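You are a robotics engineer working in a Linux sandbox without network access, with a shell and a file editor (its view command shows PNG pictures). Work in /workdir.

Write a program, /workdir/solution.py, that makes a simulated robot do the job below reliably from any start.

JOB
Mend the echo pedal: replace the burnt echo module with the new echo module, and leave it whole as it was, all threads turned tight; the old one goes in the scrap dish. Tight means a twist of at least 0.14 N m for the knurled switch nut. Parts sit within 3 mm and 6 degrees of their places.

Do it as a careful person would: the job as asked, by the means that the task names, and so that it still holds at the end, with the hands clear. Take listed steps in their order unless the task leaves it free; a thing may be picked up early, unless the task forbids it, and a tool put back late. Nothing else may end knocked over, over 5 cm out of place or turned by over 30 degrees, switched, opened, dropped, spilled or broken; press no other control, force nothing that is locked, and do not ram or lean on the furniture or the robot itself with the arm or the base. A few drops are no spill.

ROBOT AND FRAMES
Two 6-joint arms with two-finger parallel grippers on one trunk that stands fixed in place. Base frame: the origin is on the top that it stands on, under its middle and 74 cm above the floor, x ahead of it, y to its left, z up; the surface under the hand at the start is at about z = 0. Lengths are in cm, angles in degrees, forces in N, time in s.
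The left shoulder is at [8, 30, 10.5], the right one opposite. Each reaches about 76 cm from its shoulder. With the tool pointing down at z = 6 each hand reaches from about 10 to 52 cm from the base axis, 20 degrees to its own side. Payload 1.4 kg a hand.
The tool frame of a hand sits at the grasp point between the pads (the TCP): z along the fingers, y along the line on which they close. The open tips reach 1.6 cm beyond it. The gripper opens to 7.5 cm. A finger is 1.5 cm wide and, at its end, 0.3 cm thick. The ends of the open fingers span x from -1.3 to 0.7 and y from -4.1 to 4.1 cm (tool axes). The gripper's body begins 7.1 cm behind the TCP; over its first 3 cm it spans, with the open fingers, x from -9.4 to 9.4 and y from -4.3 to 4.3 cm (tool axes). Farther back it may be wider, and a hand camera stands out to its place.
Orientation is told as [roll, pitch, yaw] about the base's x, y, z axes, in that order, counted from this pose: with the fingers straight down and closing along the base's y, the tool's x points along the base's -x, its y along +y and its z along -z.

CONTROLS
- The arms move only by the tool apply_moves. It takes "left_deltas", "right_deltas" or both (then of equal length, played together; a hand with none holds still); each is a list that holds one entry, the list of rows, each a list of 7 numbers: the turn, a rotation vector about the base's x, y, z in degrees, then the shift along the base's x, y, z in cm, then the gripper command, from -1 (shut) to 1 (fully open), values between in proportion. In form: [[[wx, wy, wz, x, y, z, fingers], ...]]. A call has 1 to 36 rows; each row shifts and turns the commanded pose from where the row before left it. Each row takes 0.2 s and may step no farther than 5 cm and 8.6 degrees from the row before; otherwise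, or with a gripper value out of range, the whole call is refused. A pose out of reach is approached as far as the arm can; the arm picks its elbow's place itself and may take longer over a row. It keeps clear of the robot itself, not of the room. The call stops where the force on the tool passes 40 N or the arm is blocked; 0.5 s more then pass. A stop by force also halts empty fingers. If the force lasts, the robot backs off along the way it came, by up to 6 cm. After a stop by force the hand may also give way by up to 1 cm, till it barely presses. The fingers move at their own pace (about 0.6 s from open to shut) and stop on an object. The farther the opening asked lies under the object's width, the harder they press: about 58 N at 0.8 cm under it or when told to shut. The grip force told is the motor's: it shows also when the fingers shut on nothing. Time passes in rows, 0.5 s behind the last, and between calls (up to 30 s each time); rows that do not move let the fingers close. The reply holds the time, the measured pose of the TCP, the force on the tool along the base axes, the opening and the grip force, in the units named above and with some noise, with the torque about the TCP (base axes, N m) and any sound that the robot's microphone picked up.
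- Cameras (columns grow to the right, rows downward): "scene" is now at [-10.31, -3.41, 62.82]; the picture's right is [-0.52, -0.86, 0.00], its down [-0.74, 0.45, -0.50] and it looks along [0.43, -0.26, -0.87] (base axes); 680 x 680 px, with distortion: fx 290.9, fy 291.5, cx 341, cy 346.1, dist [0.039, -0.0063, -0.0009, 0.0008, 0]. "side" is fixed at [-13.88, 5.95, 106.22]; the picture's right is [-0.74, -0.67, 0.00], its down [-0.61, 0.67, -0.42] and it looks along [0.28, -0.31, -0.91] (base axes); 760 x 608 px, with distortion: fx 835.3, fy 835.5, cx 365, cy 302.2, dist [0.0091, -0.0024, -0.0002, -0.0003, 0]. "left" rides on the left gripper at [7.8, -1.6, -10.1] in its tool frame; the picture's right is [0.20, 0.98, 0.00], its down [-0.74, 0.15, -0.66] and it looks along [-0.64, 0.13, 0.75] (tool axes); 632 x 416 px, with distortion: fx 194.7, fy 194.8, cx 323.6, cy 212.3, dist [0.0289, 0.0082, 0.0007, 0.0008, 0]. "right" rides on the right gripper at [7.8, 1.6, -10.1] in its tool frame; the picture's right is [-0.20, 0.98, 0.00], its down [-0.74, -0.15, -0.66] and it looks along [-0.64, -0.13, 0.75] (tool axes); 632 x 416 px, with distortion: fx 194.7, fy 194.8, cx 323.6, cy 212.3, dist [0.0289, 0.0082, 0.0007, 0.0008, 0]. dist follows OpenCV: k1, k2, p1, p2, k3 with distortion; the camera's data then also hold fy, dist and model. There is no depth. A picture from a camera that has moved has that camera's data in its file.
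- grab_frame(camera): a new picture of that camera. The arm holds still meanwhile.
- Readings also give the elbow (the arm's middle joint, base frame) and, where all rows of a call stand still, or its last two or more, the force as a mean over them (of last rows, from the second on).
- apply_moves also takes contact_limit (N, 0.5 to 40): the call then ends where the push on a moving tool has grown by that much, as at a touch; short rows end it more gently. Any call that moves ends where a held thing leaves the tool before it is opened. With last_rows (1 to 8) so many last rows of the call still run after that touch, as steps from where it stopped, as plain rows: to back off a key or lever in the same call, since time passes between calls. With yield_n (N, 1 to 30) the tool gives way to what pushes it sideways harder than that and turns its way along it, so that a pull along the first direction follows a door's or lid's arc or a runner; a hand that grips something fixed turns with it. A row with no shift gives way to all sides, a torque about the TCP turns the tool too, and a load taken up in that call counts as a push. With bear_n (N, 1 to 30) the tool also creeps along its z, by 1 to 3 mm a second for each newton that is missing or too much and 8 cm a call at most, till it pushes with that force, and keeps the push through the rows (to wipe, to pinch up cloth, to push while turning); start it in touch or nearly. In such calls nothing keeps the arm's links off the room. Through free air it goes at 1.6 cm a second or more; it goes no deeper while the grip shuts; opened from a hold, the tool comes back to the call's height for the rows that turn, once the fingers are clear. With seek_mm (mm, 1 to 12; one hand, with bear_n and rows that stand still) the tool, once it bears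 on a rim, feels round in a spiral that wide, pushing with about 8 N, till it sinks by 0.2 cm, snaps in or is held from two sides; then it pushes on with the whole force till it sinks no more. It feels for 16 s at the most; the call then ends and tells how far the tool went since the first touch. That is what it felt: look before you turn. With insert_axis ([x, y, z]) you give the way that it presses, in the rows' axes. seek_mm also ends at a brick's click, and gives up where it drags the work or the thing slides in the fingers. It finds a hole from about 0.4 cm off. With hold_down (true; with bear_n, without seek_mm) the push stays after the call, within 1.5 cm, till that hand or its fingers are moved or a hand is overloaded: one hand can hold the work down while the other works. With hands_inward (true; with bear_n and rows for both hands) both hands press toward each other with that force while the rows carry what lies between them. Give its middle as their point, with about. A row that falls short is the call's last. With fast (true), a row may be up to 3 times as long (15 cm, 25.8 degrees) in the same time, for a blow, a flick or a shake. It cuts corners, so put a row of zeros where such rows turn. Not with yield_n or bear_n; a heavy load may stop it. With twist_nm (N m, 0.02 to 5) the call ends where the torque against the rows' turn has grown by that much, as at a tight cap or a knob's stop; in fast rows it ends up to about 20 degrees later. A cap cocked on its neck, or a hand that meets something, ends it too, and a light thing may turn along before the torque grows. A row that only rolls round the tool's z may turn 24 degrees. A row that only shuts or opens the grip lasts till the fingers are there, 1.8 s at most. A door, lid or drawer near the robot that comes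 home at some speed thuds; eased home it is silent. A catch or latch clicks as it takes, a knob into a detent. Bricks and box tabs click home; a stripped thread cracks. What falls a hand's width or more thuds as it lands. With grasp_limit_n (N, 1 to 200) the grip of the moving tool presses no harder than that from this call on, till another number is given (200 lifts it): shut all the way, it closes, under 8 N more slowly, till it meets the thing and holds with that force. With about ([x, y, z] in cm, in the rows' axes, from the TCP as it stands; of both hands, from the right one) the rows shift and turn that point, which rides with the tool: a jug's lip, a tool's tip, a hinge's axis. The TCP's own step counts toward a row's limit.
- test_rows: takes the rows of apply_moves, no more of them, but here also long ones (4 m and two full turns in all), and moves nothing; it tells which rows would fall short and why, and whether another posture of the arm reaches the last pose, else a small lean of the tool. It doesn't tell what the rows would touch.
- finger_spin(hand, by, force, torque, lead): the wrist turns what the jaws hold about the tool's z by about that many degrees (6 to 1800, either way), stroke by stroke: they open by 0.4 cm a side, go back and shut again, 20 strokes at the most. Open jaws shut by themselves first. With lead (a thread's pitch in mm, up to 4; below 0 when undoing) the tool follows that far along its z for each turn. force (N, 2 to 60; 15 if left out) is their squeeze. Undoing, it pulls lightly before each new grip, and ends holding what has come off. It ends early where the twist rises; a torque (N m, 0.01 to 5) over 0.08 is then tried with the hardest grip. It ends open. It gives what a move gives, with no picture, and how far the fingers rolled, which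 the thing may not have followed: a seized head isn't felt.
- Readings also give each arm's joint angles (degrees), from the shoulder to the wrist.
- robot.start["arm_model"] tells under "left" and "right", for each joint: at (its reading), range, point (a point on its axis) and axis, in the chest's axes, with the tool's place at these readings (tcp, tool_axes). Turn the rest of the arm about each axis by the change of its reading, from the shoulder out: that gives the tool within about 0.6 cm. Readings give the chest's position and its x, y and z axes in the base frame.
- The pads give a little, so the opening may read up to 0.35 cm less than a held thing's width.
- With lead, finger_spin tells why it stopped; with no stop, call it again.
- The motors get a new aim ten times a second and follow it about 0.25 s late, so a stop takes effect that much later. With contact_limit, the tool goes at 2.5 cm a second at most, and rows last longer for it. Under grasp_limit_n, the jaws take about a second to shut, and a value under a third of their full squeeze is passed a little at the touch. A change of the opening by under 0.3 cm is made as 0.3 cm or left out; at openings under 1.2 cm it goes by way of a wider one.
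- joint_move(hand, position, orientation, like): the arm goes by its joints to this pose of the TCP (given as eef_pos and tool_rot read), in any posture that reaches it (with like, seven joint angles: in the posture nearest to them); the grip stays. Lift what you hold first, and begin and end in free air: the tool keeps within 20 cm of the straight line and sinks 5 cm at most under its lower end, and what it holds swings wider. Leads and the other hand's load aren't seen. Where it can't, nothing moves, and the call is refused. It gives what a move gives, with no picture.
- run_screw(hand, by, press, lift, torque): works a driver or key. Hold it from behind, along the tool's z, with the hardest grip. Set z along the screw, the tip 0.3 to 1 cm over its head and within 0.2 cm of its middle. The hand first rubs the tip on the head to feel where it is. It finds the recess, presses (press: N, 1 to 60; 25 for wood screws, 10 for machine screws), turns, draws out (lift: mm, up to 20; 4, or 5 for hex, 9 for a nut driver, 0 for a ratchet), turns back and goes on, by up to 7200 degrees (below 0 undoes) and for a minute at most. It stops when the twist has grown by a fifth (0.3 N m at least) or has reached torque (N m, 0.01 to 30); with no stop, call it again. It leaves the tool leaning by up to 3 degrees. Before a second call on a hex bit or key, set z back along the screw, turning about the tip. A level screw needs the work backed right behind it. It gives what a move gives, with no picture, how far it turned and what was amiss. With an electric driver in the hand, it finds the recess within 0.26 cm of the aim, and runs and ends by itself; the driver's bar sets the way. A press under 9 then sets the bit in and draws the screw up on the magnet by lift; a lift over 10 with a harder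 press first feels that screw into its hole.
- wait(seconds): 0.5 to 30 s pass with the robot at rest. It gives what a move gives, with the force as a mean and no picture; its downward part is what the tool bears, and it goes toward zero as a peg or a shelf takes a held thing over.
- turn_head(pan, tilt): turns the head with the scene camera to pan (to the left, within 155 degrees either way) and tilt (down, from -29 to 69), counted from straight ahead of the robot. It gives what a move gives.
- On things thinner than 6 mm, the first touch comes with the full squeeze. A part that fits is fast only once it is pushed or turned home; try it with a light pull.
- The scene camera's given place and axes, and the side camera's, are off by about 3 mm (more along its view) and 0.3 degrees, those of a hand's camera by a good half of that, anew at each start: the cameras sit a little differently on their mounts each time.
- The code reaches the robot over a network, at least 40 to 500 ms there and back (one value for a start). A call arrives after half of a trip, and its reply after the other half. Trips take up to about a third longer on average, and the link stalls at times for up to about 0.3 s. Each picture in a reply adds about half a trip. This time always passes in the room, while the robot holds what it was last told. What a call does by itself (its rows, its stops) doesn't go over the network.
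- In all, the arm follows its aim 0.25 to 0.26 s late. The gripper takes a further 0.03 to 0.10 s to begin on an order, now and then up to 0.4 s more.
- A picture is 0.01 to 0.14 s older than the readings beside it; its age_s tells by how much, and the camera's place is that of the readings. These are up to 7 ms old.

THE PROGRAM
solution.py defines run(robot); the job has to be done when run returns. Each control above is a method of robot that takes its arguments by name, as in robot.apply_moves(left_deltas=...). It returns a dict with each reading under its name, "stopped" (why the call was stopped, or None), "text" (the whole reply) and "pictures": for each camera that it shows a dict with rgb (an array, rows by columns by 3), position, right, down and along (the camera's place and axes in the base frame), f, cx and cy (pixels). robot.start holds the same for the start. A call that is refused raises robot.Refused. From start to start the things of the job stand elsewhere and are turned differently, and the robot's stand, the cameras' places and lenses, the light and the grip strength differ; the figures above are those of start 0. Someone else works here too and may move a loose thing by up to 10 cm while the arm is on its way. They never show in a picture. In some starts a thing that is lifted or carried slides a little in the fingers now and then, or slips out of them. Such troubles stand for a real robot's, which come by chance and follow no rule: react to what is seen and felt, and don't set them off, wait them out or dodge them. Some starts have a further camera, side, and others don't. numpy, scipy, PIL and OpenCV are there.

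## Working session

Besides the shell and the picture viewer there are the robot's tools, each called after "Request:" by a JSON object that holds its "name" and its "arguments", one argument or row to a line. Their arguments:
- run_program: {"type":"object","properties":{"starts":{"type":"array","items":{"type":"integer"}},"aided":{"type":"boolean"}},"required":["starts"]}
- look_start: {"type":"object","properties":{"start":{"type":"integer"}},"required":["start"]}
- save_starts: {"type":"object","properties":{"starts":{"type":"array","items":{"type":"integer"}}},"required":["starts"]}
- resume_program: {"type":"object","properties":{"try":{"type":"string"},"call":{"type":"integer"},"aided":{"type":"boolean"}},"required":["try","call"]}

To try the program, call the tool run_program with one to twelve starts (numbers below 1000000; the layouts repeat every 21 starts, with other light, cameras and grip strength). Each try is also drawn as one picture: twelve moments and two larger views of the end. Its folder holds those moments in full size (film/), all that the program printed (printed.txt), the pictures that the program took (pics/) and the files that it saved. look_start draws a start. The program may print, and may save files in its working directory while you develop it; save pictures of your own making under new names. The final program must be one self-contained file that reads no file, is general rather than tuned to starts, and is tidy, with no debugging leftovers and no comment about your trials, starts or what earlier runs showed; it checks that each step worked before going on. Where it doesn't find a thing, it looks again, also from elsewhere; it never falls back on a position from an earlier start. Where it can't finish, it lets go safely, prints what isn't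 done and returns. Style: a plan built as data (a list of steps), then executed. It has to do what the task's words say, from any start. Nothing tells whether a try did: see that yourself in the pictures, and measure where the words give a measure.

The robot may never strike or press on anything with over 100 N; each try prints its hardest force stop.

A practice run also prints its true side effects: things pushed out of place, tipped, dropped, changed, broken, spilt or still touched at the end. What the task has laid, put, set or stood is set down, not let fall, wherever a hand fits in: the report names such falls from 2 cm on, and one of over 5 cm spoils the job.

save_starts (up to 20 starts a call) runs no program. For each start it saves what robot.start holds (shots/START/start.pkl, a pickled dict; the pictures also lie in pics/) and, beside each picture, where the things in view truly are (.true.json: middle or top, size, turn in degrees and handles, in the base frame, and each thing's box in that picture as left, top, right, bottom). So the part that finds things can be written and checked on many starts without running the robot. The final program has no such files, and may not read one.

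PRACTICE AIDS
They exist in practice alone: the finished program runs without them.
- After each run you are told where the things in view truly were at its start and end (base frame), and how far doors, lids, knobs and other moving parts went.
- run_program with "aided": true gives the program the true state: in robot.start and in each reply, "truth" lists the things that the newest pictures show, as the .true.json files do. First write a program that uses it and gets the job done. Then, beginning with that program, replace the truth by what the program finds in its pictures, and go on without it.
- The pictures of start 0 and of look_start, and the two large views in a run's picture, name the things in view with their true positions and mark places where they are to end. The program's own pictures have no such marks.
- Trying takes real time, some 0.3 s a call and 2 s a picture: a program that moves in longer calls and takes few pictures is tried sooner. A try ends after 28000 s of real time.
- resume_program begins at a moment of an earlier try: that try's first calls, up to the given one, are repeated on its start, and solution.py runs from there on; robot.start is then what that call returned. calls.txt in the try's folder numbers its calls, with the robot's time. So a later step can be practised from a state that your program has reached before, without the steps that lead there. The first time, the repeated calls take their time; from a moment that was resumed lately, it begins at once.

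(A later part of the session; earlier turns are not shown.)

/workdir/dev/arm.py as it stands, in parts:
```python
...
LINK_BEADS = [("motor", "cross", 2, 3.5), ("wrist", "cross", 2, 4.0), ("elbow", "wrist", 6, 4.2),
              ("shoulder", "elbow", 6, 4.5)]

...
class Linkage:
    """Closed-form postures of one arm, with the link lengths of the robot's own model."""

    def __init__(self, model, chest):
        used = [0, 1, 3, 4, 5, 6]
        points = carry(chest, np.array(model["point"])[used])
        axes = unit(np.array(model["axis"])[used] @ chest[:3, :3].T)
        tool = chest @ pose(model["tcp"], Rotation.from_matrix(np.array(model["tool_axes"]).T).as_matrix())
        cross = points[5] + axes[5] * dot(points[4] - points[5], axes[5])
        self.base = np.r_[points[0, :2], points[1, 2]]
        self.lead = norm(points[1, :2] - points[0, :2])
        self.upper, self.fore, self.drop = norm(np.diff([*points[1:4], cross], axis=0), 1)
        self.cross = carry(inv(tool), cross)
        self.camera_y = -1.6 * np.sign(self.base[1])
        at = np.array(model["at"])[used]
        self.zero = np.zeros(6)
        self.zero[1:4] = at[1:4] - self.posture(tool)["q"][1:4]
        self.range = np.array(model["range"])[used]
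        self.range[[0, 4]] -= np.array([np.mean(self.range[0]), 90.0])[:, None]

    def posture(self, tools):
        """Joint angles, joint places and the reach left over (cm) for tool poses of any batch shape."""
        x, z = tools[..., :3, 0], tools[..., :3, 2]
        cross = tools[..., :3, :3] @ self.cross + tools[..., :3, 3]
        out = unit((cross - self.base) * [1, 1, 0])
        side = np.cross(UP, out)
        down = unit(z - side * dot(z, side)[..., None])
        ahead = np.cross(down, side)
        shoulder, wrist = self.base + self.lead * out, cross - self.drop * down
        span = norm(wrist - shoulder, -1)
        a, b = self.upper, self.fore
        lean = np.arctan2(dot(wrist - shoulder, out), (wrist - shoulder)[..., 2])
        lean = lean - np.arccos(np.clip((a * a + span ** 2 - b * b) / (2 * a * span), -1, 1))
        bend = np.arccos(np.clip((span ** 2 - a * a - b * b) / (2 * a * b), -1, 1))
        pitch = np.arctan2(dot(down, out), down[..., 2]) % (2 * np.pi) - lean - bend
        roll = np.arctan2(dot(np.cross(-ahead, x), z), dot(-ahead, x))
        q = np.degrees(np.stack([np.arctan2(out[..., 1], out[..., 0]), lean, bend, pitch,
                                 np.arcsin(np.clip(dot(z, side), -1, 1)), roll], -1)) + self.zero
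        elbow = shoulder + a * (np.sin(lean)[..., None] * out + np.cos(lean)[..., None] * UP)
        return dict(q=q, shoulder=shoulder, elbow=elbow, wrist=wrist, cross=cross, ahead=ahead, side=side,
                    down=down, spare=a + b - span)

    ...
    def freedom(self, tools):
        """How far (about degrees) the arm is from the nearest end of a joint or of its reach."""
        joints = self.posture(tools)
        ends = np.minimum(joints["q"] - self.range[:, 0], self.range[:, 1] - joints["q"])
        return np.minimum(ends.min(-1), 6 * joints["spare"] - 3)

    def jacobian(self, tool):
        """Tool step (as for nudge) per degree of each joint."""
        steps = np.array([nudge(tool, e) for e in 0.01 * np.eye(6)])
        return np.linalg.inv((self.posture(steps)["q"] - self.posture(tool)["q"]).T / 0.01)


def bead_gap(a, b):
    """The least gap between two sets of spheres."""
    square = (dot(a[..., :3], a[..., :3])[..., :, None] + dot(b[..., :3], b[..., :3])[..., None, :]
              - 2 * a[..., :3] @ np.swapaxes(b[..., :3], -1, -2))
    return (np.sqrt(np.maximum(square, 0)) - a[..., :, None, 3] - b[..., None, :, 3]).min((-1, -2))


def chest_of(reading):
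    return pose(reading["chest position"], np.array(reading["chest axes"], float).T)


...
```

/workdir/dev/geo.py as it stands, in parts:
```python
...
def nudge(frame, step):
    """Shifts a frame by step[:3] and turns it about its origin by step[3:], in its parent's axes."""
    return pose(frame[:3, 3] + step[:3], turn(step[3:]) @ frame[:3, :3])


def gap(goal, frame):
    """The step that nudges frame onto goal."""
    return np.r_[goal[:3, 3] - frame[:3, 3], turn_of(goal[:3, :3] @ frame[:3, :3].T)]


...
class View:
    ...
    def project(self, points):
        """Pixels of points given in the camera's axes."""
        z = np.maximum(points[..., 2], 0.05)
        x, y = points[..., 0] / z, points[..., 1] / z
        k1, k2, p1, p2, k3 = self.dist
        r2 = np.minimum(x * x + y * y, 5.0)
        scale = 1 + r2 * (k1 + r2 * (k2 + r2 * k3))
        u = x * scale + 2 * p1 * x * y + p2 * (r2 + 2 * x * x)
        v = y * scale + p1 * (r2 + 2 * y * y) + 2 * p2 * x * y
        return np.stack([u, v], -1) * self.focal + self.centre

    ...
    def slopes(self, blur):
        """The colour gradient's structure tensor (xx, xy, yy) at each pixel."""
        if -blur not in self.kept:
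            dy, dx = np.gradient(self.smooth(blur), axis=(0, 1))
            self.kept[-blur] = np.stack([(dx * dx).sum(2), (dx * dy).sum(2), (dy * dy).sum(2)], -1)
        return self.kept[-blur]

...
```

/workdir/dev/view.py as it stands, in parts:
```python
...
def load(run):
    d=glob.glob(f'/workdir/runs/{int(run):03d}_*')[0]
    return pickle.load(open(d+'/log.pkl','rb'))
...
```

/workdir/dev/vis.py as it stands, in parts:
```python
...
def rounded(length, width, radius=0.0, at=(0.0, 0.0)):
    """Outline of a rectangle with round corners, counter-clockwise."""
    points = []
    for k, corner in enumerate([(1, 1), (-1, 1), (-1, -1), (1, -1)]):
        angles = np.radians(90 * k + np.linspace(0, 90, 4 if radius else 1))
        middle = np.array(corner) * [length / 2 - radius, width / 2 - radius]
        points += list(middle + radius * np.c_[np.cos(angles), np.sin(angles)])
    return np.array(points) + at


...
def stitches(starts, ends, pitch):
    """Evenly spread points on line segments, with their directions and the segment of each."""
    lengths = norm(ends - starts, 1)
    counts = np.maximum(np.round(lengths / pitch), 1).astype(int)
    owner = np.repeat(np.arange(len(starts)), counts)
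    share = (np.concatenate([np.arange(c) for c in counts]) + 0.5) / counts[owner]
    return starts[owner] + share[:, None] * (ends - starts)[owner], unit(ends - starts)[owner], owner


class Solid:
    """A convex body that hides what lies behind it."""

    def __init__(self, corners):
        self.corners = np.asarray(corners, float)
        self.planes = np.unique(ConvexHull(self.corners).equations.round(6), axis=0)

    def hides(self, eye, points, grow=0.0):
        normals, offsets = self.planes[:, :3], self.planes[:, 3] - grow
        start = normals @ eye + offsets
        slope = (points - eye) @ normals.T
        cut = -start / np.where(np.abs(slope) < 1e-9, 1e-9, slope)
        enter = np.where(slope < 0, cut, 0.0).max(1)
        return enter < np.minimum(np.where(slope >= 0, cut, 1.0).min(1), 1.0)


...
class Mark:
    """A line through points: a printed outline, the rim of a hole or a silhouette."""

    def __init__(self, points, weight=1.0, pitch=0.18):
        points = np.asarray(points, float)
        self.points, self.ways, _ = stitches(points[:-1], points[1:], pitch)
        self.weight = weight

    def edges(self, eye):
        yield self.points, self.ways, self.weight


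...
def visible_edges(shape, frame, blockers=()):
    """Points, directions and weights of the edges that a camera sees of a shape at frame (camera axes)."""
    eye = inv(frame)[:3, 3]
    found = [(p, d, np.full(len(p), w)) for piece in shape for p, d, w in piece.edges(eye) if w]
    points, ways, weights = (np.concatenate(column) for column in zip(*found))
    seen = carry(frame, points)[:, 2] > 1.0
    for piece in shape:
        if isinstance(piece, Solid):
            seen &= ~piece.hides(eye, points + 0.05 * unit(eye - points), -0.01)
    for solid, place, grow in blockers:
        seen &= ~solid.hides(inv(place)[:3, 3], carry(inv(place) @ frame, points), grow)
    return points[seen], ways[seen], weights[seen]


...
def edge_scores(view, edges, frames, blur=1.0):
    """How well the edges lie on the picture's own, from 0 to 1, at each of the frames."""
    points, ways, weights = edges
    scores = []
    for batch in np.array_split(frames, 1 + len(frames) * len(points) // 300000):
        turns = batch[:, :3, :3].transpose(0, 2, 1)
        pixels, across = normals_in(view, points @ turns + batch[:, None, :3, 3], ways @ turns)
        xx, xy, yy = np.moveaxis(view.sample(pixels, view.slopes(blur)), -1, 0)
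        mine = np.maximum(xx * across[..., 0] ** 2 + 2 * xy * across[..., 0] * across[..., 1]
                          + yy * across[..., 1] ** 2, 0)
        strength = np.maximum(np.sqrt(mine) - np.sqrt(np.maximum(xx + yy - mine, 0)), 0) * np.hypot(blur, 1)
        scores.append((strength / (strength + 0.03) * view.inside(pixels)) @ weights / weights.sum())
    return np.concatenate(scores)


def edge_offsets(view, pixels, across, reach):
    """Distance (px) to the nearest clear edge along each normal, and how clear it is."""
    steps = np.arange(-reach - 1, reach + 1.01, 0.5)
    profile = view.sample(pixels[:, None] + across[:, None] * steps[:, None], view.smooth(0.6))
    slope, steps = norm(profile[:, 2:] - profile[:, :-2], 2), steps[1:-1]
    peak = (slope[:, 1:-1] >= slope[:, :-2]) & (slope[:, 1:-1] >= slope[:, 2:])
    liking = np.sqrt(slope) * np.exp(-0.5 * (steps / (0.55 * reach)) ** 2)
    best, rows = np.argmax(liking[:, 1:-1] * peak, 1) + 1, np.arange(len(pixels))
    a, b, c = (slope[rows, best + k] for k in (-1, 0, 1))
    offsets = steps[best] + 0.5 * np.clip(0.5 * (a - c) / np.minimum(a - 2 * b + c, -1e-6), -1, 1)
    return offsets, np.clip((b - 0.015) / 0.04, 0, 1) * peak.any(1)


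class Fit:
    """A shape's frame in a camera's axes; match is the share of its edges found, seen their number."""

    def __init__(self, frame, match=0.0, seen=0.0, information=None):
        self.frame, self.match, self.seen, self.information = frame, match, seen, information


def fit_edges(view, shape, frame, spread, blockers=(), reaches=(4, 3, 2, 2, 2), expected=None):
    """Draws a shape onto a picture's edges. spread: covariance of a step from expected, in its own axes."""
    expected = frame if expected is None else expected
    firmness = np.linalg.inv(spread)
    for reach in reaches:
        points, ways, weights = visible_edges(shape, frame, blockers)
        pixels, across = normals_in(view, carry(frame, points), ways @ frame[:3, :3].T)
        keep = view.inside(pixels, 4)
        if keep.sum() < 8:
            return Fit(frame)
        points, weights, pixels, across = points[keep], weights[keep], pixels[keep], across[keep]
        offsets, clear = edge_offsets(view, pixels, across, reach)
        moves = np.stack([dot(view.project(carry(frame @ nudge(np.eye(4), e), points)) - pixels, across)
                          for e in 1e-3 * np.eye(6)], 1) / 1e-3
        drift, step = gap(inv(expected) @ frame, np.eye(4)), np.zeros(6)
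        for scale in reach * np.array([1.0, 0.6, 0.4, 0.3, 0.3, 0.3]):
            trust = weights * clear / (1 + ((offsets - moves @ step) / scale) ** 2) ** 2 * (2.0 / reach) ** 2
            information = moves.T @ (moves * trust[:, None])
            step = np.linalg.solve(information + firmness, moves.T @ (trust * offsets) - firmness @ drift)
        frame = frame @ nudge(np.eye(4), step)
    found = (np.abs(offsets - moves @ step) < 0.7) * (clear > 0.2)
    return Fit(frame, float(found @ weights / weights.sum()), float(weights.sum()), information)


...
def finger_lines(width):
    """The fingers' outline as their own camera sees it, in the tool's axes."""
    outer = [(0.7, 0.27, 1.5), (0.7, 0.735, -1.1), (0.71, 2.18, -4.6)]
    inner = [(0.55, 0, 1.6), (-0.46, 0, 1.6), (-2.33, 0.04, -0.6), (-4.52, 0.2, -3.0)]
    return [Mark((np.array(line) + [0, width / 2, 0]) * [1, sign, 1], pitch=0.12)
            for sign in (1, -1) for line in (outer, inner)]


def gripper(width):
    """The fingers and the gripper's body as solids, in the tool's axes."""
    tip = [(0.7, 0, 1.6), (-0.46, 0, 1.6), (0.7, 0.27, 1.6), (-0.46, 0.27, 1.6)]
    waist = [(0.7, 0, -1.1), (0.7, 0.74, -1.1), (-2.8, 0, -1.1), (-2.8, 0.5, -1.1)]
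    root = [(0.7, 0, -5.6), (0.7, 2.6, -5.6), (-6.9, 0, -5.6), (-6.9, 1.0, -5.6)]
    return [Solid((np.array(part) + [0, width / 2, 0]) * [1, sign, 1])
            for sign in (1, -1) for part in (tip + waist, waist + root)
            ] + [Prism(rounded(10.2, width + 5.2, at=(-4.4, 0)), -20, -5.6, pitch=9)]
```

View /workdir/tmp/v.png

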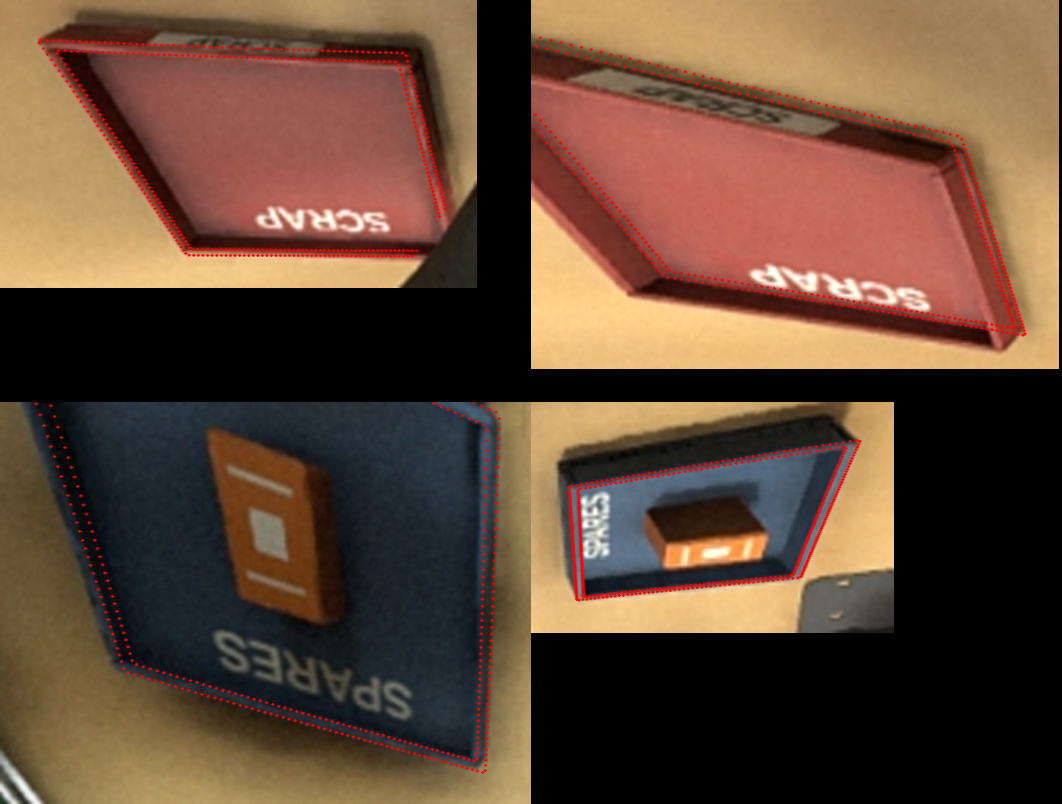

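```bash
mkdir -p /workdir/src; cd /workdir/src; cat > a_geo.py <<'EOF'
import cv2
import numpy as np
from scipy.spatial import ConvexHull
from scipy.spatial.transform import Rotation

# ---------------------------------------------------------------- poses (4 x 4, cm and degrees)

DOWN = np.diag([-1.0, 1.0, -1.0])
UP = np.array([0.0, 0.0, 1.0])


class Trouble(Exception):
    """A step did not work as meant."""


def norm(vector, axis=None):
    return np.linalg.norm(vector, axis=axis)


def unit(vector):
    return vector / np.maximum(np.linalg.norm(vector, axis=-1, keepdims=True), 1e-9)


def dot(a, b):
    return np.sum(a * b, axis=-1)


def stack(*columns):
    return np.stack(np.broadcast_arrays(*columns), -1).astype(float)


def wrap(angle, period=360.0):
    return (angle + period / 2) % period - period / 2


def turn(vector):
    vector = np.asarray(vector, float)
    return Rotation.from_rotvec(vector.reshape(-1, 3), degrees=True).as_matrix().reshape(vector.shape + (3,))


def turn_of(matrix):
    return Rotation.from_matrix(matrix[:3, :3]).as_rotvec(degrees=True)


def pose(position=(0, 0, 0), rotation=np.eye(3)):
    out = np.zeros(np.broadcast_shapes(np.shape(position)[:-1], rotation.shape[:-2]) + (4, 4))
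    out[..., :3, :3], out[..., :3, 3], out[..., 3, 3] = rotation, position, 1
    return out


def flat(x=0.0, y=0.0, z=0.0, yaw=0.0):
    return pose(stack(x, y, z), turn(stack(0, 0, yaw)))


def inv(frame):
    back = np.swapaxes(frame[..., :3, :3], -1, -2)
    return pose(-(back @ frame[..., :3, 3:])[..., 0], back)


def carry(frame, points):
    """Points of a frame in its parent's axes; a batch of frames gives a batch of point lists."""
    shift = frame[:3, 3] if frame.ndim == 2 else frame[..., None, :3, 3]
    return np.asarray(points, float) @ np.swapaxes(frame[..., :3, :3], -1, -2) + shift


def yaw_of(frame):
    return np.degrees(np.arctan2(frame[..., 1, 0], frame[..., 0, 0]))


def tilt_of(frame):
    return np.degrees(np.arccos(np.clip(frame[..., 2, 2], -1, 1)))


def raised(frame, height):
    return flat(z=height) @ frame


def nudge(frame, step):
    """Shifts a frame by step[:3] and turns it about its origin by step[3:], in its parent's axes."""
    return pose(frame[:3, 3] + step[..., :3], turn(step[..., 3:]) @ frame[:3, :3])


def gap(goal, frame):
    """The step that nudges frame onto goal."""
    return np.r_[goal[:3, 3] - frame[:3, 3], turn_of(goal[:3, :3] @ frame[:3, :3].T)]


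def own_gap(goal, frame):
    """The same step in the frame's own axes."""
    return gap(inv(frame) @ goal, np.eye(4))


def spread_of(*sigmas):
    return np.diag(np.square(sigmas))
EOF
cat > b_arm.py <<'EOF'
from a_geo import *

# ---------------------------------------------------------------- the arms

TIP = 1.6
FINGER_BEADS = ([(x, 0.12, 1.35, 0.27) for x in (0.45, -0.3)] + [(x, 0.2, 0.65, 0.33) for x in (0.38, -0.3, -0.95)]
                + [(x, 0.28, -0.25, 0.45) for x in (0.28, -0.65, -1.6)]
                + [(x, 0.38, -1.4, 0.65) for x in (0.1, -1.2, -2.4)]
                + [(-0.5, 0.6, -3.0, 1.1), (-0.9, 1.2, -4.7, 1.5), (-3.3, 0.6, -4.0, 1.3), (-5.6, 0.6, -5.4, 1.3)])
BODY_BEADS = ([(x, y, -7.6, 1.7) for x in (-7.8, -5.5, -3.2, -1.0) for y in (-2.7, 0, 2.7)]
              + [(-4.4, 0, z, 3.1) for z in (-10.5, -13.5, -16.5)])
CAMERA_BEADS = [(7.8, -10.1, 2.0), (4.8, -11.2, 1.2), (2.0, -12.0, 1.2)]
LINK_BEADS = [("motor", "cross", 2, 3.5), ("wrist", "cross", 2, 4.0), ("elbow", "wrist", 6, 4.2),
              ("shoulder", "elbow", 6, 4.5)]
SLIM_BEADS = 22
JOINT_STIFFNESS = np.array([80.0, 80.0, 80.0, 10.0, 10.0, 10.0])


class Linkage:
    """Closed-form postures of one arm, with the link lengths of the robot's own model."""

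    def __init__(self, model, chest):
        used = [0, 1, 3, 4, 5, 6]
        points = carry(chest, np.array(model["point"])[used])
        axes = unit(np.array(model["axis"])[used] @ chest[:3, :3].T)
        tool = chest @ pose(model["tcp"], Rotation.from_matrix(np.array(model["tool_axes"]).T).as_matrix())
        cross = points[5] + axes[5] * dot(points[4] - points[5], axes[5])
        self.base = np.r_[points[0, :2], points[1, 2]]
        self.outward = np.sign(self.base[1])
        self.lead = norm(points[1, :2] - points[0, :2])
        self.upper, self.fore, self.drop = norm(np.diff([*points[1:4], cross], axis=0), 1)
        self.cross = carry(inv(tool), cross)
        at = np.array(model["at"])[used]
        self.zero = np.zeros(6)
        self.zero[1:4] = at[1:4] - self.posture(tool)["q"][1:4]
        self.range = np.array(model["range"])[used]
        self.range[[0, 4]] -= np.array([np.mean(self.range[0]), 90.0])[:, None]

    def posture(self, tools):
        """Joint angles, joint places and the reach left over (cm) for tool poses of any batch shape."""
        x, z = tools[..., :3, 0], tools[..., :3, 2]
        cross = tools[..., :3, :3] @ self.cross + tools[..., :3, 3]
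        out = unit((cross - self.base) * [1, 1, 0])
        side = np.cross(UP, out)
        down = unit(z - side * dot(z, side)[..., None])
        ahead = np.cross(down, side)
        shoulder, wrist = self.base + self.lead * out, cross - self.drop * down
        span = norm(wrist - shoulder, -1)
        a, b = self.upper, self.fore
        lean = np.arctan2(dot(wrist - shoulder, out), (wrist - shoulder)[..., 2])
        lean = lean - np.arccos(np.clip((a * a + span ** 2 - b * b) / (2 * a * span), -1, 1))
        bend = np.arccos(np.clip((span ** 2 - a * a - b * b) / (2 * a * b), -1, 1))
        pitch = np.arctan2(dot(down, out), down[..., 2]) % (2 * np.pi) - lean - bend
        roll = np.arctan2(dot(np.cross(-ahead, x), z), dot(-ahead, x))
        q = np.degrees(np.stack([np.arctan2(out[..., 1], out[..., 0]), lean, bend, pitch,
                                 np.arcsin(np.clip(dot(z, side), -1, 1)), roll], -1)) + self.zero
        elbow = shoulder + a * (np.sin(lean)[..., None] * out + np.cos(lean)[..., None] * UP)
        hinges = [(self.base, UP), (shoulder, side), (elbow, side), (wrist, side), (cross, ahead), (cross, z)]
        return dict(q=q, shoulder=shoulder, elbow=elbow, wrist=wrist, cross=cross, motor=cross + 6.3 * ahead,
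                    hinges=hinges, spare=a + b - span)

    def bend(self, tools, angles):
        """Where the tool goes when each joint turns by its angle."""
        for (point, axis), angle in reversed(list(zip(self.posture(tools)["hinges"], angles))):
            tools = pose(point, turn(axis * angle)) @ pose(-point) @ tools
        return tools

    def jacobian(self, tool):
        """Tool step (as for nudge) per degree of each joint."""
        return np.column_stack([np.r_[np.radians(np.cross(axis, tool[:3, 3] - point)), axis]
                                for point, axis in self.posture(tool)["hinges"]])

    def give(self, tool, force):
        """The step by which the command has to lead the tool to press with a force."""
        jacobian = self.jacobian(tool)
        torques = np.degrees(jacobian[:3]).T @ force / 100
        return jacobian @ np.degrees(torques / JOINT_STIFFNESS)

    def beads(self, tools, width):
        """The arm as spheres (x, y, z, radius), from the fingertips on."""
        joints = self.posture(tools)
        fingers = [(x, sign * (width / 2 + y), z, r) for x, y, z, r in FINGER_BEADS for sign in (1, -1)]
        camera = [(x, -0.205 * x * self.outward, z, r) for x, z, r in CAMERA_BEADS]
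        beads = [placed(tools, np.array(fingers + BODY_BEADS + camera))]
        for a, b, count, radius in LINK_BEADS:
            share = np.linspace(0, 1, count, endpoint=False)[:, None]
            places = joints[a][..., None, :] * (1 - share) + joints[b][..., None, :] * share
            beads.append(stack(*np.moveaxis(places, -1, 0), radius))
        return np.concatenate(beads, -2)

    def freedom(self, tools):
        """How far (about degrees) the arm is from the nearest end of a joint or of its reach."""
        joints = self.posture(tools)
        ends = np.minimum(joints["q"] - self.range[:, 0], self.range[:, 1] - joints["q"])
        return np.minimum(ends.min(-1), 6 * joints["spare"] - 3)

    def coordinates(self, tool):
        """Place, lean and spin of the tool; blending these never turns the wrist through its stop."""
        axis = np.cross(-UP, tool[:3, 2])
        lean = unit(axis) * np.degrees(np.arctan2(norm(axis), -tool[2, 2]))
        heading = self.posture(tool)["q"][0]
        spin = heading + wrap(yaw_of(turn(-lean) @ tool[:3, :3] @ DOWN) - heading)
        return np.r_[tool[:3, 3], lean[:2], spin]


def tool_at(coordinates):
    x, y, z, a, b, spin = np.moveaxis(np.asarray(coordinates, float), -1, 0)
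    return pose(stack(x, y, z), turn(stack(a, b, 0)) @ turn(stack(0, 0, spin)) @ DOWN)


def placed(frames, beads):
    return stack(*np.moveaxis(carry(frames, beads[:, :3]), -1, 0), beads[:, 3])


def bead_gap(a, b):
    """The least gap between two sets of spheres."""
    a, b = a.astype(np.float32), b.astype(np.float32)
    square = (dot(a[..., :3], a[..., :3])[..., :, None] + dot(b[..., :3], b[..., :3])[..., None, :]
              - 2 * a[..., :3] @ np.swapaxes(b[..., :3], -1, -2))
    return (np.sqrt(np.maximum(square, 0)) - a[..., :, None, 3] - b[..., None, :, 3]).min((-1, -2))
EOF
cat > c_vis.py <<'EOF'
from b_arm import *

# ---------------------------------------------------------------- shapes and their edges in a picture


class View:
    """One picture with its camera; told is the camera's pose as the robot gives it."""

    def __init__(self, picture):
        self.rgb = np.asarray(picture["rgb"])
        axes = np.column_stack([picture[k] for k in ("right", "down", "along")])
        self.told = pose(picture["position"], Rotation.from_matrix(axes).as_matrix())
        self.focal = np.array([picture["f"], picture.get("fy", picture["f"])], float)
        self.centre = np.array([picture["cx"], picture["cy"]], float)
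        self.dist = np.asarray(picture.get("dist", np.zeros(5)), float)
        self.size = np.array(self.rgb.shape[1::-1])
        self.image = np.sqrt(self.rgb.astype(np.float32) / 255 + 0.04)
        self.kept = {}

    def project(self, points):
        """Pixels of points given in the camera's axes."""
        z = np.maximum(points[..., 2], 0.05)
        x, y = points[..., 0] / z, points[..., 1] / z
        k1, k2, p1, p2, k3 = self.dist
        r2 = np.minimum(x * x + y * y, 5.0)
        scale = 1 + r2 * (k1 + r2 * (k2 + r2 * k3))
        u = x * scale + 2 * p1 * x * y + p2 * (r2 + 2 * x * x)
        v = y * scale + p1 * (r2 + 2 * y * y) + 2 * p2 * x * y
        return np.stack([u, v], -1) * self.focal + self.centre

    def inside(self, pixels, margin=2):
        return np.all((pixels >= margin) & (pixels <= self.size - 1 - margin), axis=-1)

    def smooth(self, blur):
        if blur not in self.kept:
            self.kept[blur] = cv2.GaussianBlur(self.image, (0, 0), blur)
        return self.kept[blur]

    def slopes(self, blur):
        """The colour gradient's structure tensor (xx, xy, yy) at each pixel."""
        if -blur not in self.kept:
            dy, dx = np.gradient(self.smooth(blur), axis=(0, 1))
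            self.kept[-blur] = np.stack([(dx * dx).sum(2), (dx * dy).sum(2), (dy * dy).sum(2)], -1)
        return self.kept[-blur]

    def tints(self, pixels):
        """Red and blue against green, and brightness, all as logarithms."""
        red, green, blue = np.moveaxis(np.log(sample(pixels, self.smooth(0.6)) ** 2 - 0.016), -1, 0)
        return stack(red - green, blue - green, green)


def sample(pixels, image):
    grid = np.ascontiguousarray(pixels, np.float32)
    return cv2.remap(image, grid, None, cv2.INTER_LINEAR, borderMode=cv2.BORDER_REPLICATE)


def rounded(length, width, radius=0.0, at=(0.0, 0.0)):
    """Outline of a rectangle with round corners, counter-clockwise."""
    points = []
    for k, corner in enumerate([(1, 1), (-1, 1), (-1, -1), (1, -1)]):
        angles = np.radians(90 * k + np.linspace(0, 90, 4 if radius else 1))
        middle = np.array(corner) * [length / 2 - radius, width / 2 - radius]
        points += list(middle + radius * np.c_[np.cos(angles), np.sin(angles)])
    return np.array(points) + at


def circle(radius, at=(0.0, 0.0)):
    angles = np.linspace(0, 2 * np.pi, 32 if radius > 0.5 else 16, endpoint=False)
    return radius * np.c_[np.cos(angles), np.sin(angles)] + at


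def stitches(starts, ends, pitch):
    """Evenly spread points on line segments, with their directions and the segment of each."""
    lengths = norm(ends - starts, 1)
    counts = np.maximum(np.round(lengths / pitch), 1).astype(int)
    owner = np.repeat(np.arange(len(starts)), counts)
    share = (np.concatenate([np.arange(c) for c in counts]) + 0.5) / counts[owner]
    return starts[owner] + share[:, None] * (ends - starts)[owner], unit(ends - starts)[owner], owner


class Solid:
    """A convex body that hides what lies behind it."""

    def __init__(self, corners):
        self.corners = np.asarray(corners, float)
        self.planes = np.unique(ConvexHull(self.corners).equations.round(6), axis=0)

    def hides(self, eye, points, grow=0.0):
        normals, offsets = self.planes[:, :3], self.planes[:, 3] - grow
        start = normals @ eye + offsets
        slope = (points - eye) @ normals.T
        cut = -start / np.where(np.abs(slope) < 1e-9, 1e-9, slope)
        enter = np.where(slope < 0, cut, 0.0).max(1)
        return enter < np.minimum(np.where(slope >= 0, cut, 1.0).min(1), 1.0)


class Balls:
    """Spheres that hide what lies behind them."""

    def __init__(self, beads):
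        self.beads = beads

    def hides(self, eye, points, grow=0.0):
        centres, length = self.beads[:, :3] - eye, norm(points - eye, 1)[:, None]
        along = unit(points - eye) @ centres.T
        aside = dot(centres, centres) - along ** 2 + (along - np.clip(along, 0, length)) ** 2
        return (aside < (self.beads[:, 3] + grow) ** 2).any(1)


class Prism(Solid):
    """An upright convex prism; weights tell the trust in its top, foot and side edges."""

    def __init__(self, outline, foot, top, weights=(1.0, 0.5, 1.0), pitch=0.18):
        self.rings = [stack(*outline.T, top), stack(*outline.T, foot)]
        super().__init__(np.vstack(self.rings))
        self.weights = weights
        self.rims = [stitches(ring, np.roll(ring, -1, 0), pitch) for ring in self.rings]
        self.ribs = stitches(self.rings[1], self.rings[0], pitch)
        self.outward = np.cross(np.roll(self.rings[1], -1, 0) - self.rings[1], UP)

    def edges(self, eye):
        front = dot(eye - self.rings[1], self.outward) > 0
        above, below = eye[2] > self.rings[0][0, 2], eye[2] < self.rings[1][0, 2]
        shown = (front | above, front | below, front != np.roll(front, 1))
        for (points, ways, owner), seen, weight in zip([*self.rims, self.ribs], shown, self.weights):
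            yield points[seen[owner]], ways[seen[owner]], weight

    def block(self):
        """Its frame, half sizes and corner radius, as an obstacle."""
        middle, half = self.corners.mean(0), np.ptp(self.corners, axis=0) / 2
        slack = half[0] + half[1] - (self.corners - middle)[:, :2].sum(1).max()
        return pose(middle), half, slack / (2 - np.sqrt(2))


class Mark:
    """A line through points: a printed outline, the rim of a hole or a silhouette."""

    def __init__(self, points, weight=1.0, pitch=0.18):
        points = np.asarray(points, float)
        self.points, self.ways, _ = stitches(points[:-1], points[1:], pitch)
        self.weight = weight

    def edges(self, eye):
        yield self.points, self.ways, self.weight


def loop(outline, z, weight=1.0):
    return Mark(stack(*np.vstack([outline, outline[:1]]).T, z), weight)


def unhidden(points, blockers):
    """Which points (camera axes) no blocker (solid, its frame in the camera's axes, margin) hides."""
    seen = points[:, 2] > 1.0
    for solid, place, grow in blockers:
        back = inv(place)
        seen[seen] = ~solid.hides(back[:3, 3], carry(back, points[seen]), grow)
    return seen


def visible_edges(shape, frame, blockers=()):
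    """Points, directions and weights of the edges that a camera sees of a shape at frame (camera axes)."""
    eye = inv(frame)[:3, 3]
    found = [(p, d, np.full(len(p), w)) for piece in shape for p, d, w in piece.edges(eye) if w]
    points, ways, weights = (np.concatenate(column) for column in zip(*found))
    own = [(piece, frame, -0.01) for piece in shape if isinstance(piece, Solid)]
    seen = unhidden(carry(frame, points + 0.05 * unit(eye - points)), own + list(blockers))
    return points[seen], ways[seen], weights[seen]


def normals_in(view, points, ways):
    pixels = view.project(points)
    return pixels, unit(view.project(points + 0.01 * ways) - pixels)[..., ::-1] * [1, -1]


def edge_scores(view, edges, frames, blur=1.0):
    """How well the edges lie on the picture's own, from 0 to 1, at each of the frames."""
    points, ways, weights = edges
    scores = []
    for batch in np.array_split(frames, 1 + len(frames) * max(len(points), 20) // 300000):
        pixels, across = normals_in(view, carry(batch, points), ways @ batch[:, :3, :3].transpose(0, 2, 1))
        xx, xy, yy = np.moveaxis(sample(pixels, view.slopes(blur)), -1, 0)
        mine = np.maximum(xx * across[..., 0] ** 2 + 2 * xy * across[..., 0] * across[..., 1]
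                          + yy * across[..., 1] ** 2, 0)
        strength = np.maximum(np.sqrt(mine) - np.sqrt(np.maximum(xx + yy - mine, 0)), 0) * np.hypot(blur, 1)
        scores.append((strength / (strength + 0.03) * view.inside(pixels)) @ weights / weights.sum())
    return np.concatenate(scores)


def edge_offsets(view, pixels, across, reach):
    """Distance (px) to the nearest clear edge along each normal, and how clear it is."""
    steps = np.arange(-reach - 1, reach + 1.01, 0.5)
    profile = sample(pixels[:, None] + across[:, None] * steps[:, None], view.smooth(0.6))
    slope, steps = norm(profile[:, 2:] - profile[:, :-2], 2), steps[1:-1]
    peak = (slope[:, 1:-1] >= slope[:, :-2]) & (slope[:, 1:-1] >= slope[:, 2:])
    liking = np.sqrt(slope) * np.exp(-0.5 * (steps / (0.55 * reach)) ** 2)
    best, rows = np.argmax(liking[:, 1:-1] * peak, 1) + 1, np.arange(len(pixels))
    a, b, c = (slope[rows, best + k] for k in (-1, 0, 1))
    offsets = steps[best] + 0.5 * np.clip(0.5 * (a - c) / np.minimum(a - 2 * b + c, -1e-6), -1, 1)
    return offsets, np.clip((b - 0.015) / 0.04, 0, 1) * peak.any(1)


class Fit:
    """A shape's frame in a camera's axes; match is the share of its edges found, seen their number."""

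    def __init__(self, frame, match=0.0, seen=0.0, information=np.zeros((6, 6))):
        self.frame, self.match, self.seen, self.information = frame, match, seen, information


def fit_edges(view, shape, frame, spread, blockers=(), reaches=(4, 3, 2, 2, 2), expected=None):
    """Draws a shape onto a picture's edges. spread: covariance of a step from expected, in its own axes."""
    expected = frame if expected is None else expected
    firmness = np.linalg.inv(spread)
    probes = nudge(np.eye(4), 1e-3 * np.eye(6))
    for reach in reaches:
        points, ways, weights = visible_edges(shape, frame, blockers)
        pixels, across = normals_in(view, carry(frame, points), ways @ frame[:3, :3].T)
        keep = view.inside(pixels, 4)
        if keep.sum() < 8:
            return Fit(frame)
        points, weights, pixels, across = points[keep], weights[keep], pixels[keep], across[keep]
        offsets, clear = edge_offsets(view, pixels, across, reach)
        moves = dot(view.project(carry(frame @ probes, points)) - pixels, across).T / 1e-3
        drift, step = own_gap(frame, expected), np.zeros(6)
        for scale in reach * np.array([1.0, 0.6, 0.4, 0.3, 0.3, 0.3]):
            trust = weights * clear / (1 + ((offsets - moves @ step) / scale) ** 2) ** 2 * (2.0 / reach) ** 2
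            information = moves.T @ (moves * trust[:, None])
            step = np.linalg.solve(information + firmness, moves.T @ (trust * offsets) - firmness @ drift)
        frame = frame @ nudge(np.eye(4), step)
    found = (np.abs(offsets - moves @ step) < 0.7) * (clear > 0.2)
    return Fit(frame, float(found @ weights / weights.sum()), float(weights.sum()), information)


def search(view, shape, frame, shift, swing, spread, blockers=(), tries=3):
    """Looks for a shape within shift (cm, in x and y) and swing (degrees) of frame; gives the best fit."""
    edges = visible_edges(shape, frame, blockers)
    if len(edges[0]) < 8:
        return Fit(frame)
    edges = [column[::1 + len(column) // 160] for column in edges]
    size, pixel = norm(edges[0][:, :2], 1).max(), norm(frame[:3, 3]) / view.focal[0]
    shift = np.broadcast_to(shift, 2)
    pitch = max(1.5 * pixel, np.sqrt(shift.prod()) / 16)
    xs, ys = (np.arange(-np.ceil(s / pitch), np.ceil(s / pitch) + 0.5) * pitch for s in shift)
    count = int(np.radians(swing) * size / pitch / 1.5 + 0.5)
    yaws = np.arange(-count, count + 1) * swing / max(count, 1)
    x, y, yaw = (column.ravel() for column in np.meshgrid(xs, ys, yaws))
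    frames = frame @ flat(x, y, 0, yaw)
    blur = float(np.clip(np.round(0.7 * pitch / pixel), 1, 4))
    scores, fits = edge_scores(view, edges, frames, blur), []
    for _ in range(tries):
        best = int(np.argmax(scores))
        fits.append(fit_edges(view, shape, frames[best], spread, blockers, (2 + 2 * blur, 2 + blur, 3, 2, 2, 2)))
        apart = norm(stack(x - x[best], y - y[best], np.radians(yaw - yaw[best]) * size), 1)
        scores = np.where(apart < 3 * pitch, -1, scores)
    return max(fits, key=lambda fit: fit.match * np.sqrt(fit.seen))


def finger_lines(width):
    """The fingers' outline as their own camera sees it, in the tool's axes."""
    outer = [(0.7, 0.27, 1.5), (0.7, 0.735, -1.1), (0.71, 2.18, -4.6)]
    inner = [(0.55, 0, 1.6), (-0.46, 0, 1.6), (-2.33, 0.04, -0.6), (-4.52, 0.2, -3.0)]
    return [Mark((np.array(line) + [0, width / 2, 0]) * [1, sign, 1], pitch=0.12)
            for sign in (1, -1) for line in (outer, inner)]


def gripper(width):
    """The fingers and the gripper's body as solids, in the tool's axes."""
    tip = [(0.7, 0, 1.6), (-0.46, 0, 1.6), (0.7, 0.27, 1.6), (-0.46, 0.27, 1.6)]
    waist = [(0.7, 0, -1.1), (0.7, 0.74, -1.1), (-2.8, 0, -1.1), (-2.8, 0.5, -1.1)]
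    root = [(0.7, 0, -5.6), (0.7, 2.6, -5.6), (-6.9, 0, -5.6), (-6.9, 1.0, -5.6)]
    fingers = [Solid((np.array(part) + [0, width / 2, 0]) * [1, sign, 1])
               for sign in (1, -1) for part in (tip + waist, waist + root)]
    return fingers + [Prism(rounded(10.2, max(width + 5.2, 8.6), at=(-4.4, 0)), -20, -5.6, pitch=9)]
EOF
cat > d_things.py <<'EOF'
from c_vis import *

# ---------------------------------------------------------------- the things of the job

KNOB_X, SOCKET_X, SWITCH_X = (-6.21, -3.01, 0.2), 3.1, 6.3
BOARD_Z, COVER_Z, DISH_FLOOR = 1.2, 3.7, 0.4
WOOD = np.array([0.16, -0.36])


def posts():
    """The shafts and the switch's neck, which stand out of the cover."""
    return ([Prism(circle(0.29, (x, 0)), 3.54, 4.71, (0.4, 0, 0.2)) for x in KNOB_X]
            + [Prism(circle(0.57, (SWITCH_X, 0)), 3.46, 4.48, (0.2, 0, 0.3)),
               Prism(circle(0.44, (SWITCH_X, 0)), 4.48, 5.28, (0.4, 0, 0.3))])


def board():
    """The base plate with its circuit board."""
    pieces = [Prism(rounded(15.8, 5.55), 0, 0.72, (0.4, 0, 0), 0.25),
              Prism(rounded(15.04, 4.81), 0.72, BOARD_Z, (0.7, 0, 0), 0.25),
              Prism(rounded(1.72, 1.72, at=(SWITCH_X, 0)), BOARD_Z, 3.46, (0.7, 1, 1)),
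              Prism(rounded(2.68, 3.85, at=(SOCKET_X, 0)), BOARD_Z, 1.74, (0.4, 0.7, 0))]
    for x in KNOB_X:
        pieces += [Prism(circle(0.77, (x, 0)), BOARD_Z, 3.54, (1, 0, 0)),
                   Prism(circle(0.31, (x + 1.21, 1.65)), BOARD_Z, 2.21, (0.3, 0, 0.5))]
        pieces += [Mark([(x + side, -2.1, 1.43), (x + side, -1.3, 1.43)]) for side in (-0.71, 0.71)]
    return pieces


def cover_shape(x, z):
    holes = [loop(circle(0.385, (x + at, 0)), z + 3.1, 0.5) for at in KNOB_X]
    holes.append(loop(circle(0.653, (x + SWITCH_X, 0)), z + 3.1, 0.5))
    return [Prism(rounded(16, 5.81, 0.45, (x, 0)), z, z + 3.1, (1, 0, 0.7), 0.25)] + holes


def knob_shape(x, z):
    return [Prism(circle(0.84, (x, 0)), z, z + 1.5)]


def nut_shape(x, z):
    return [Prism(circle(1.04, (x, 0)), z, z + 0.9, (0.6, 0.3, 0.3)), loop(circle(0.62, (x, 0)), z + 0.9, 0.6)]


def module_shape(x, z):
    return [Prism(rounded(2.2, 3.4, at=(x, 0)), z, z + 1.8, (1, 0.3, 0.7))]


def dish_shape(x, z):
    return [Prism(rounded(11, 9, at=(x, 0)), z, z + 1.4, (1, 0.7, 1), 0.3)]


def leaflet_shape(x, z):
    corners = [(-21, -9.65, 0), (21, -9.65, 0), (21, 3.75, 26.5), (-21, 3.75, 26.5), (-21, -9.65, 0)]
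    return [Mark(np.array(corners) + [x, 0, z], pitch=0.5)]


def blocks_of(shape):
    return [piece.block() for piece in shape if isinstance(piece, Prism)]


class Thing:
    """Something on the table. Its frame has its origin under its middle; tint is its colour against the
    table's, with the leeway for it; it looks the same after a turn by period."""

    def __init__(self, name, build, size, tint=None, period=180):
        self.name, self.shape, self.size = name, build(0, 0), np.array(size, float)
        self.tint, self.period = tint, period
        self.blocks = blocks_of(self.shape)
        self.frame = None


class Dish(Thing):
    def __init__(self, name, tint):
        super().__init__(name, dish_shape, (11, 9, 1.4), tint)
        walls = [rounded(11, 0.4, at=(0, 4.3 * side)) for side in (1, -1)]
        walls += [rounded(0.4, 9, at=(5.3 * side, 0)) for side in (1, -1)]
        self.blocks = blocks_of([Prism(wall, 0, 1.4) for wall in walls] + [Prism(rounded(11, 9), 0, DISH_FLOOR)])


class Leaflet(Thing):
    def __init__(self):
        super().__init__("leaflet", leaflet_shape, (42, 19.3, 26.5))
        self.blocks = [(pose((0, -1.15, 12.35), turn((-26.8, 0, 0))), np.array([21.0, 2.0, 14.9]), 0.0)]


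class Part(Thing):
    """A part of the pedal. It is seated, held (its frame is then in the tool's axes) or lies loose.
    seat: its x and z in the pedal; clear: the lift that takes it off its seat; pinch: the height of the
    fingertips over its foot; spans: the widths to take it by, for the ways that the hand may be turned."""

    def __init__(self, name, build, size, tint, period, seat, clear, pinch, spans):
        super().__init__(name, build, size, tint, period)
        self.seat, self.seated_shape = flat(seat[0], 0, seat[1]), build(*seat)
        self.clear, self.pinch, self.spans = clear, pinch, spans
        self.seated, self.hand = True, None
        x, y = (np.linspace(-1, 1, 1 + int(np.ceil(s / 1.6))) * (s / 2 - 0.4) for s in self.size[:2])
        self.beads = stack(*np.meshgrid(x, y, [0.4, self.size[2] - 0.4]), 0.4).reshape(-1, 4)


def make_parts():
    any_way = np.arange(0, 360, 5)
    parts = [Part(f"knob {k + 1}", knob_shape, (1.7, 1.7, 1.55), (-0.18, 0.21, 0.13), 360, (x, 3.8), 0.95, 0.3,
                  dict.fromkeys(any_way, 1.7)) for k, x in enumerate(KNOB_X)]
    parts.append(Part("nut", nut_shape, (2.15, 2.15, 0.9), (-0.16, 0.33, 0.2), 0, (SWITCH_X, COVER_Z), 1.6, 0.22,
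                      dict.fromkeys(any_way, 2.15)))
    parts.append(Part("cover", cover_shape, (16, 5.8, 3.1), (-0.73, 0.35, 0.38), 360, (0, 0.6), 4.7, 1.3,
                      {0: 5.8, 180: 5.8}))
    for name, tint in (("burnt module", (0.15, 0.1, 0.16)), ("new module", (0.35, -0.15, 0.3))):
        parts.append(Part(name, module_shape, (2.2, 3.4, 1.8), tint, 180, (SOCKET_X, BOARD_Z), 0.6, 0.75,
                          {0: 3.4, 90: 2.2, 180: 3.4, 270: 2.2}))
    parts[-1].seated = False
    return {part.name: part for part in parts}
EOF
cd /workdir; python - <<'EOF'
import sys; sys.path.insert(0,'src')
from d_things import *
import pickle
np.set_printoptions(precision=3,suppress=True)
st=pickle.load(open('shots/8/start.pkl','rb')); print(st.keys())
ch=pose(st["chest position"], np.array(st["chest axes"], float).T)
K=Linkage(st['arm_model']['right'],ch)
T=tool_at([25,-8,5,5,10,100]); d=np.array([1,-2,3,1,2,-3.])
B=K.bend(T,d); print(K.posture(B)['q']-K.posture(T)['q'], gap(K.bend(B,-d),T), K.jacobian(T)@d, gap(B,T), K.coordinates(T), K.give(T,np.array([0,0,-20.])))
print(K.range, K.beads(np.stack([T,T]),3).shape, K.bend(np.stack([T,T]),d).shape)
P=make_parts(); print(P['knob 1'].blocks, P['cover'].blocks, P['cover'].beads.shape)
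EOF
```

```text
dict_keys(['stopped', 'text', 't', 'left_eef_pos', 'left_tool_rot', 'left_force', 'left_moment', 'left_width', 'left_finger_force', 'left_joint angles', 'left_elbow', 'right_eef_pos', 'right_tool_rot', 'right_force', 'right_moment', 'right_width', 'right_finger_force', 'right_joint angles', 'right_elbow', 'chest position', 'chest axes', 'head pan, tilt', 'pictures', 'arm_model'])
[ 1. -2.  3.  1.  2. -3.] [-0.  0. -0.  0.  0.  0.] [-1.814 -0.655 -0.095  0.293  2.558  3.848] [-1.806 -0.682 -0.095  0.342  2.564  3.801] [ 25.  -8.   5.   5.  10. 100.] [-0.025  0.023 -3.184 -1.445  1.596  0.758]
[[-160.5  160.5]
 [ -88.   118. ]
 [   2.   175. ]
 [ -88.    88. ]
 [ -88.    88. ]
 [-118.   118. ]] (2, 64, 4) (2, 4, 4)
[(array([[ 1.  ,  0.  ,  0.  , -0.  ],
       [ 0.  ,  1.  ,  0.  ,  0.  ],
       [ 0.  ,  0.  ,  1.  ,  0.75],
       [ 0.  ,  0.  ,  0.  ,  1.  ]]), array([0.84, 0.84, 0.75]), np.float64(0.8400000000000004))] [(array([[1.  , 0.  , 0.  , 0.  ],
       [0.  , 1.  , 0.  , 0.  ],
       [0.  , 0.  , 1.  , 1.55],
       [0.  , 0.  , 0.  , 1.  ]]), array([8.   , 2.905, 1.55 ]), np.float64(0.48701804953481653))] (110, 4)
```

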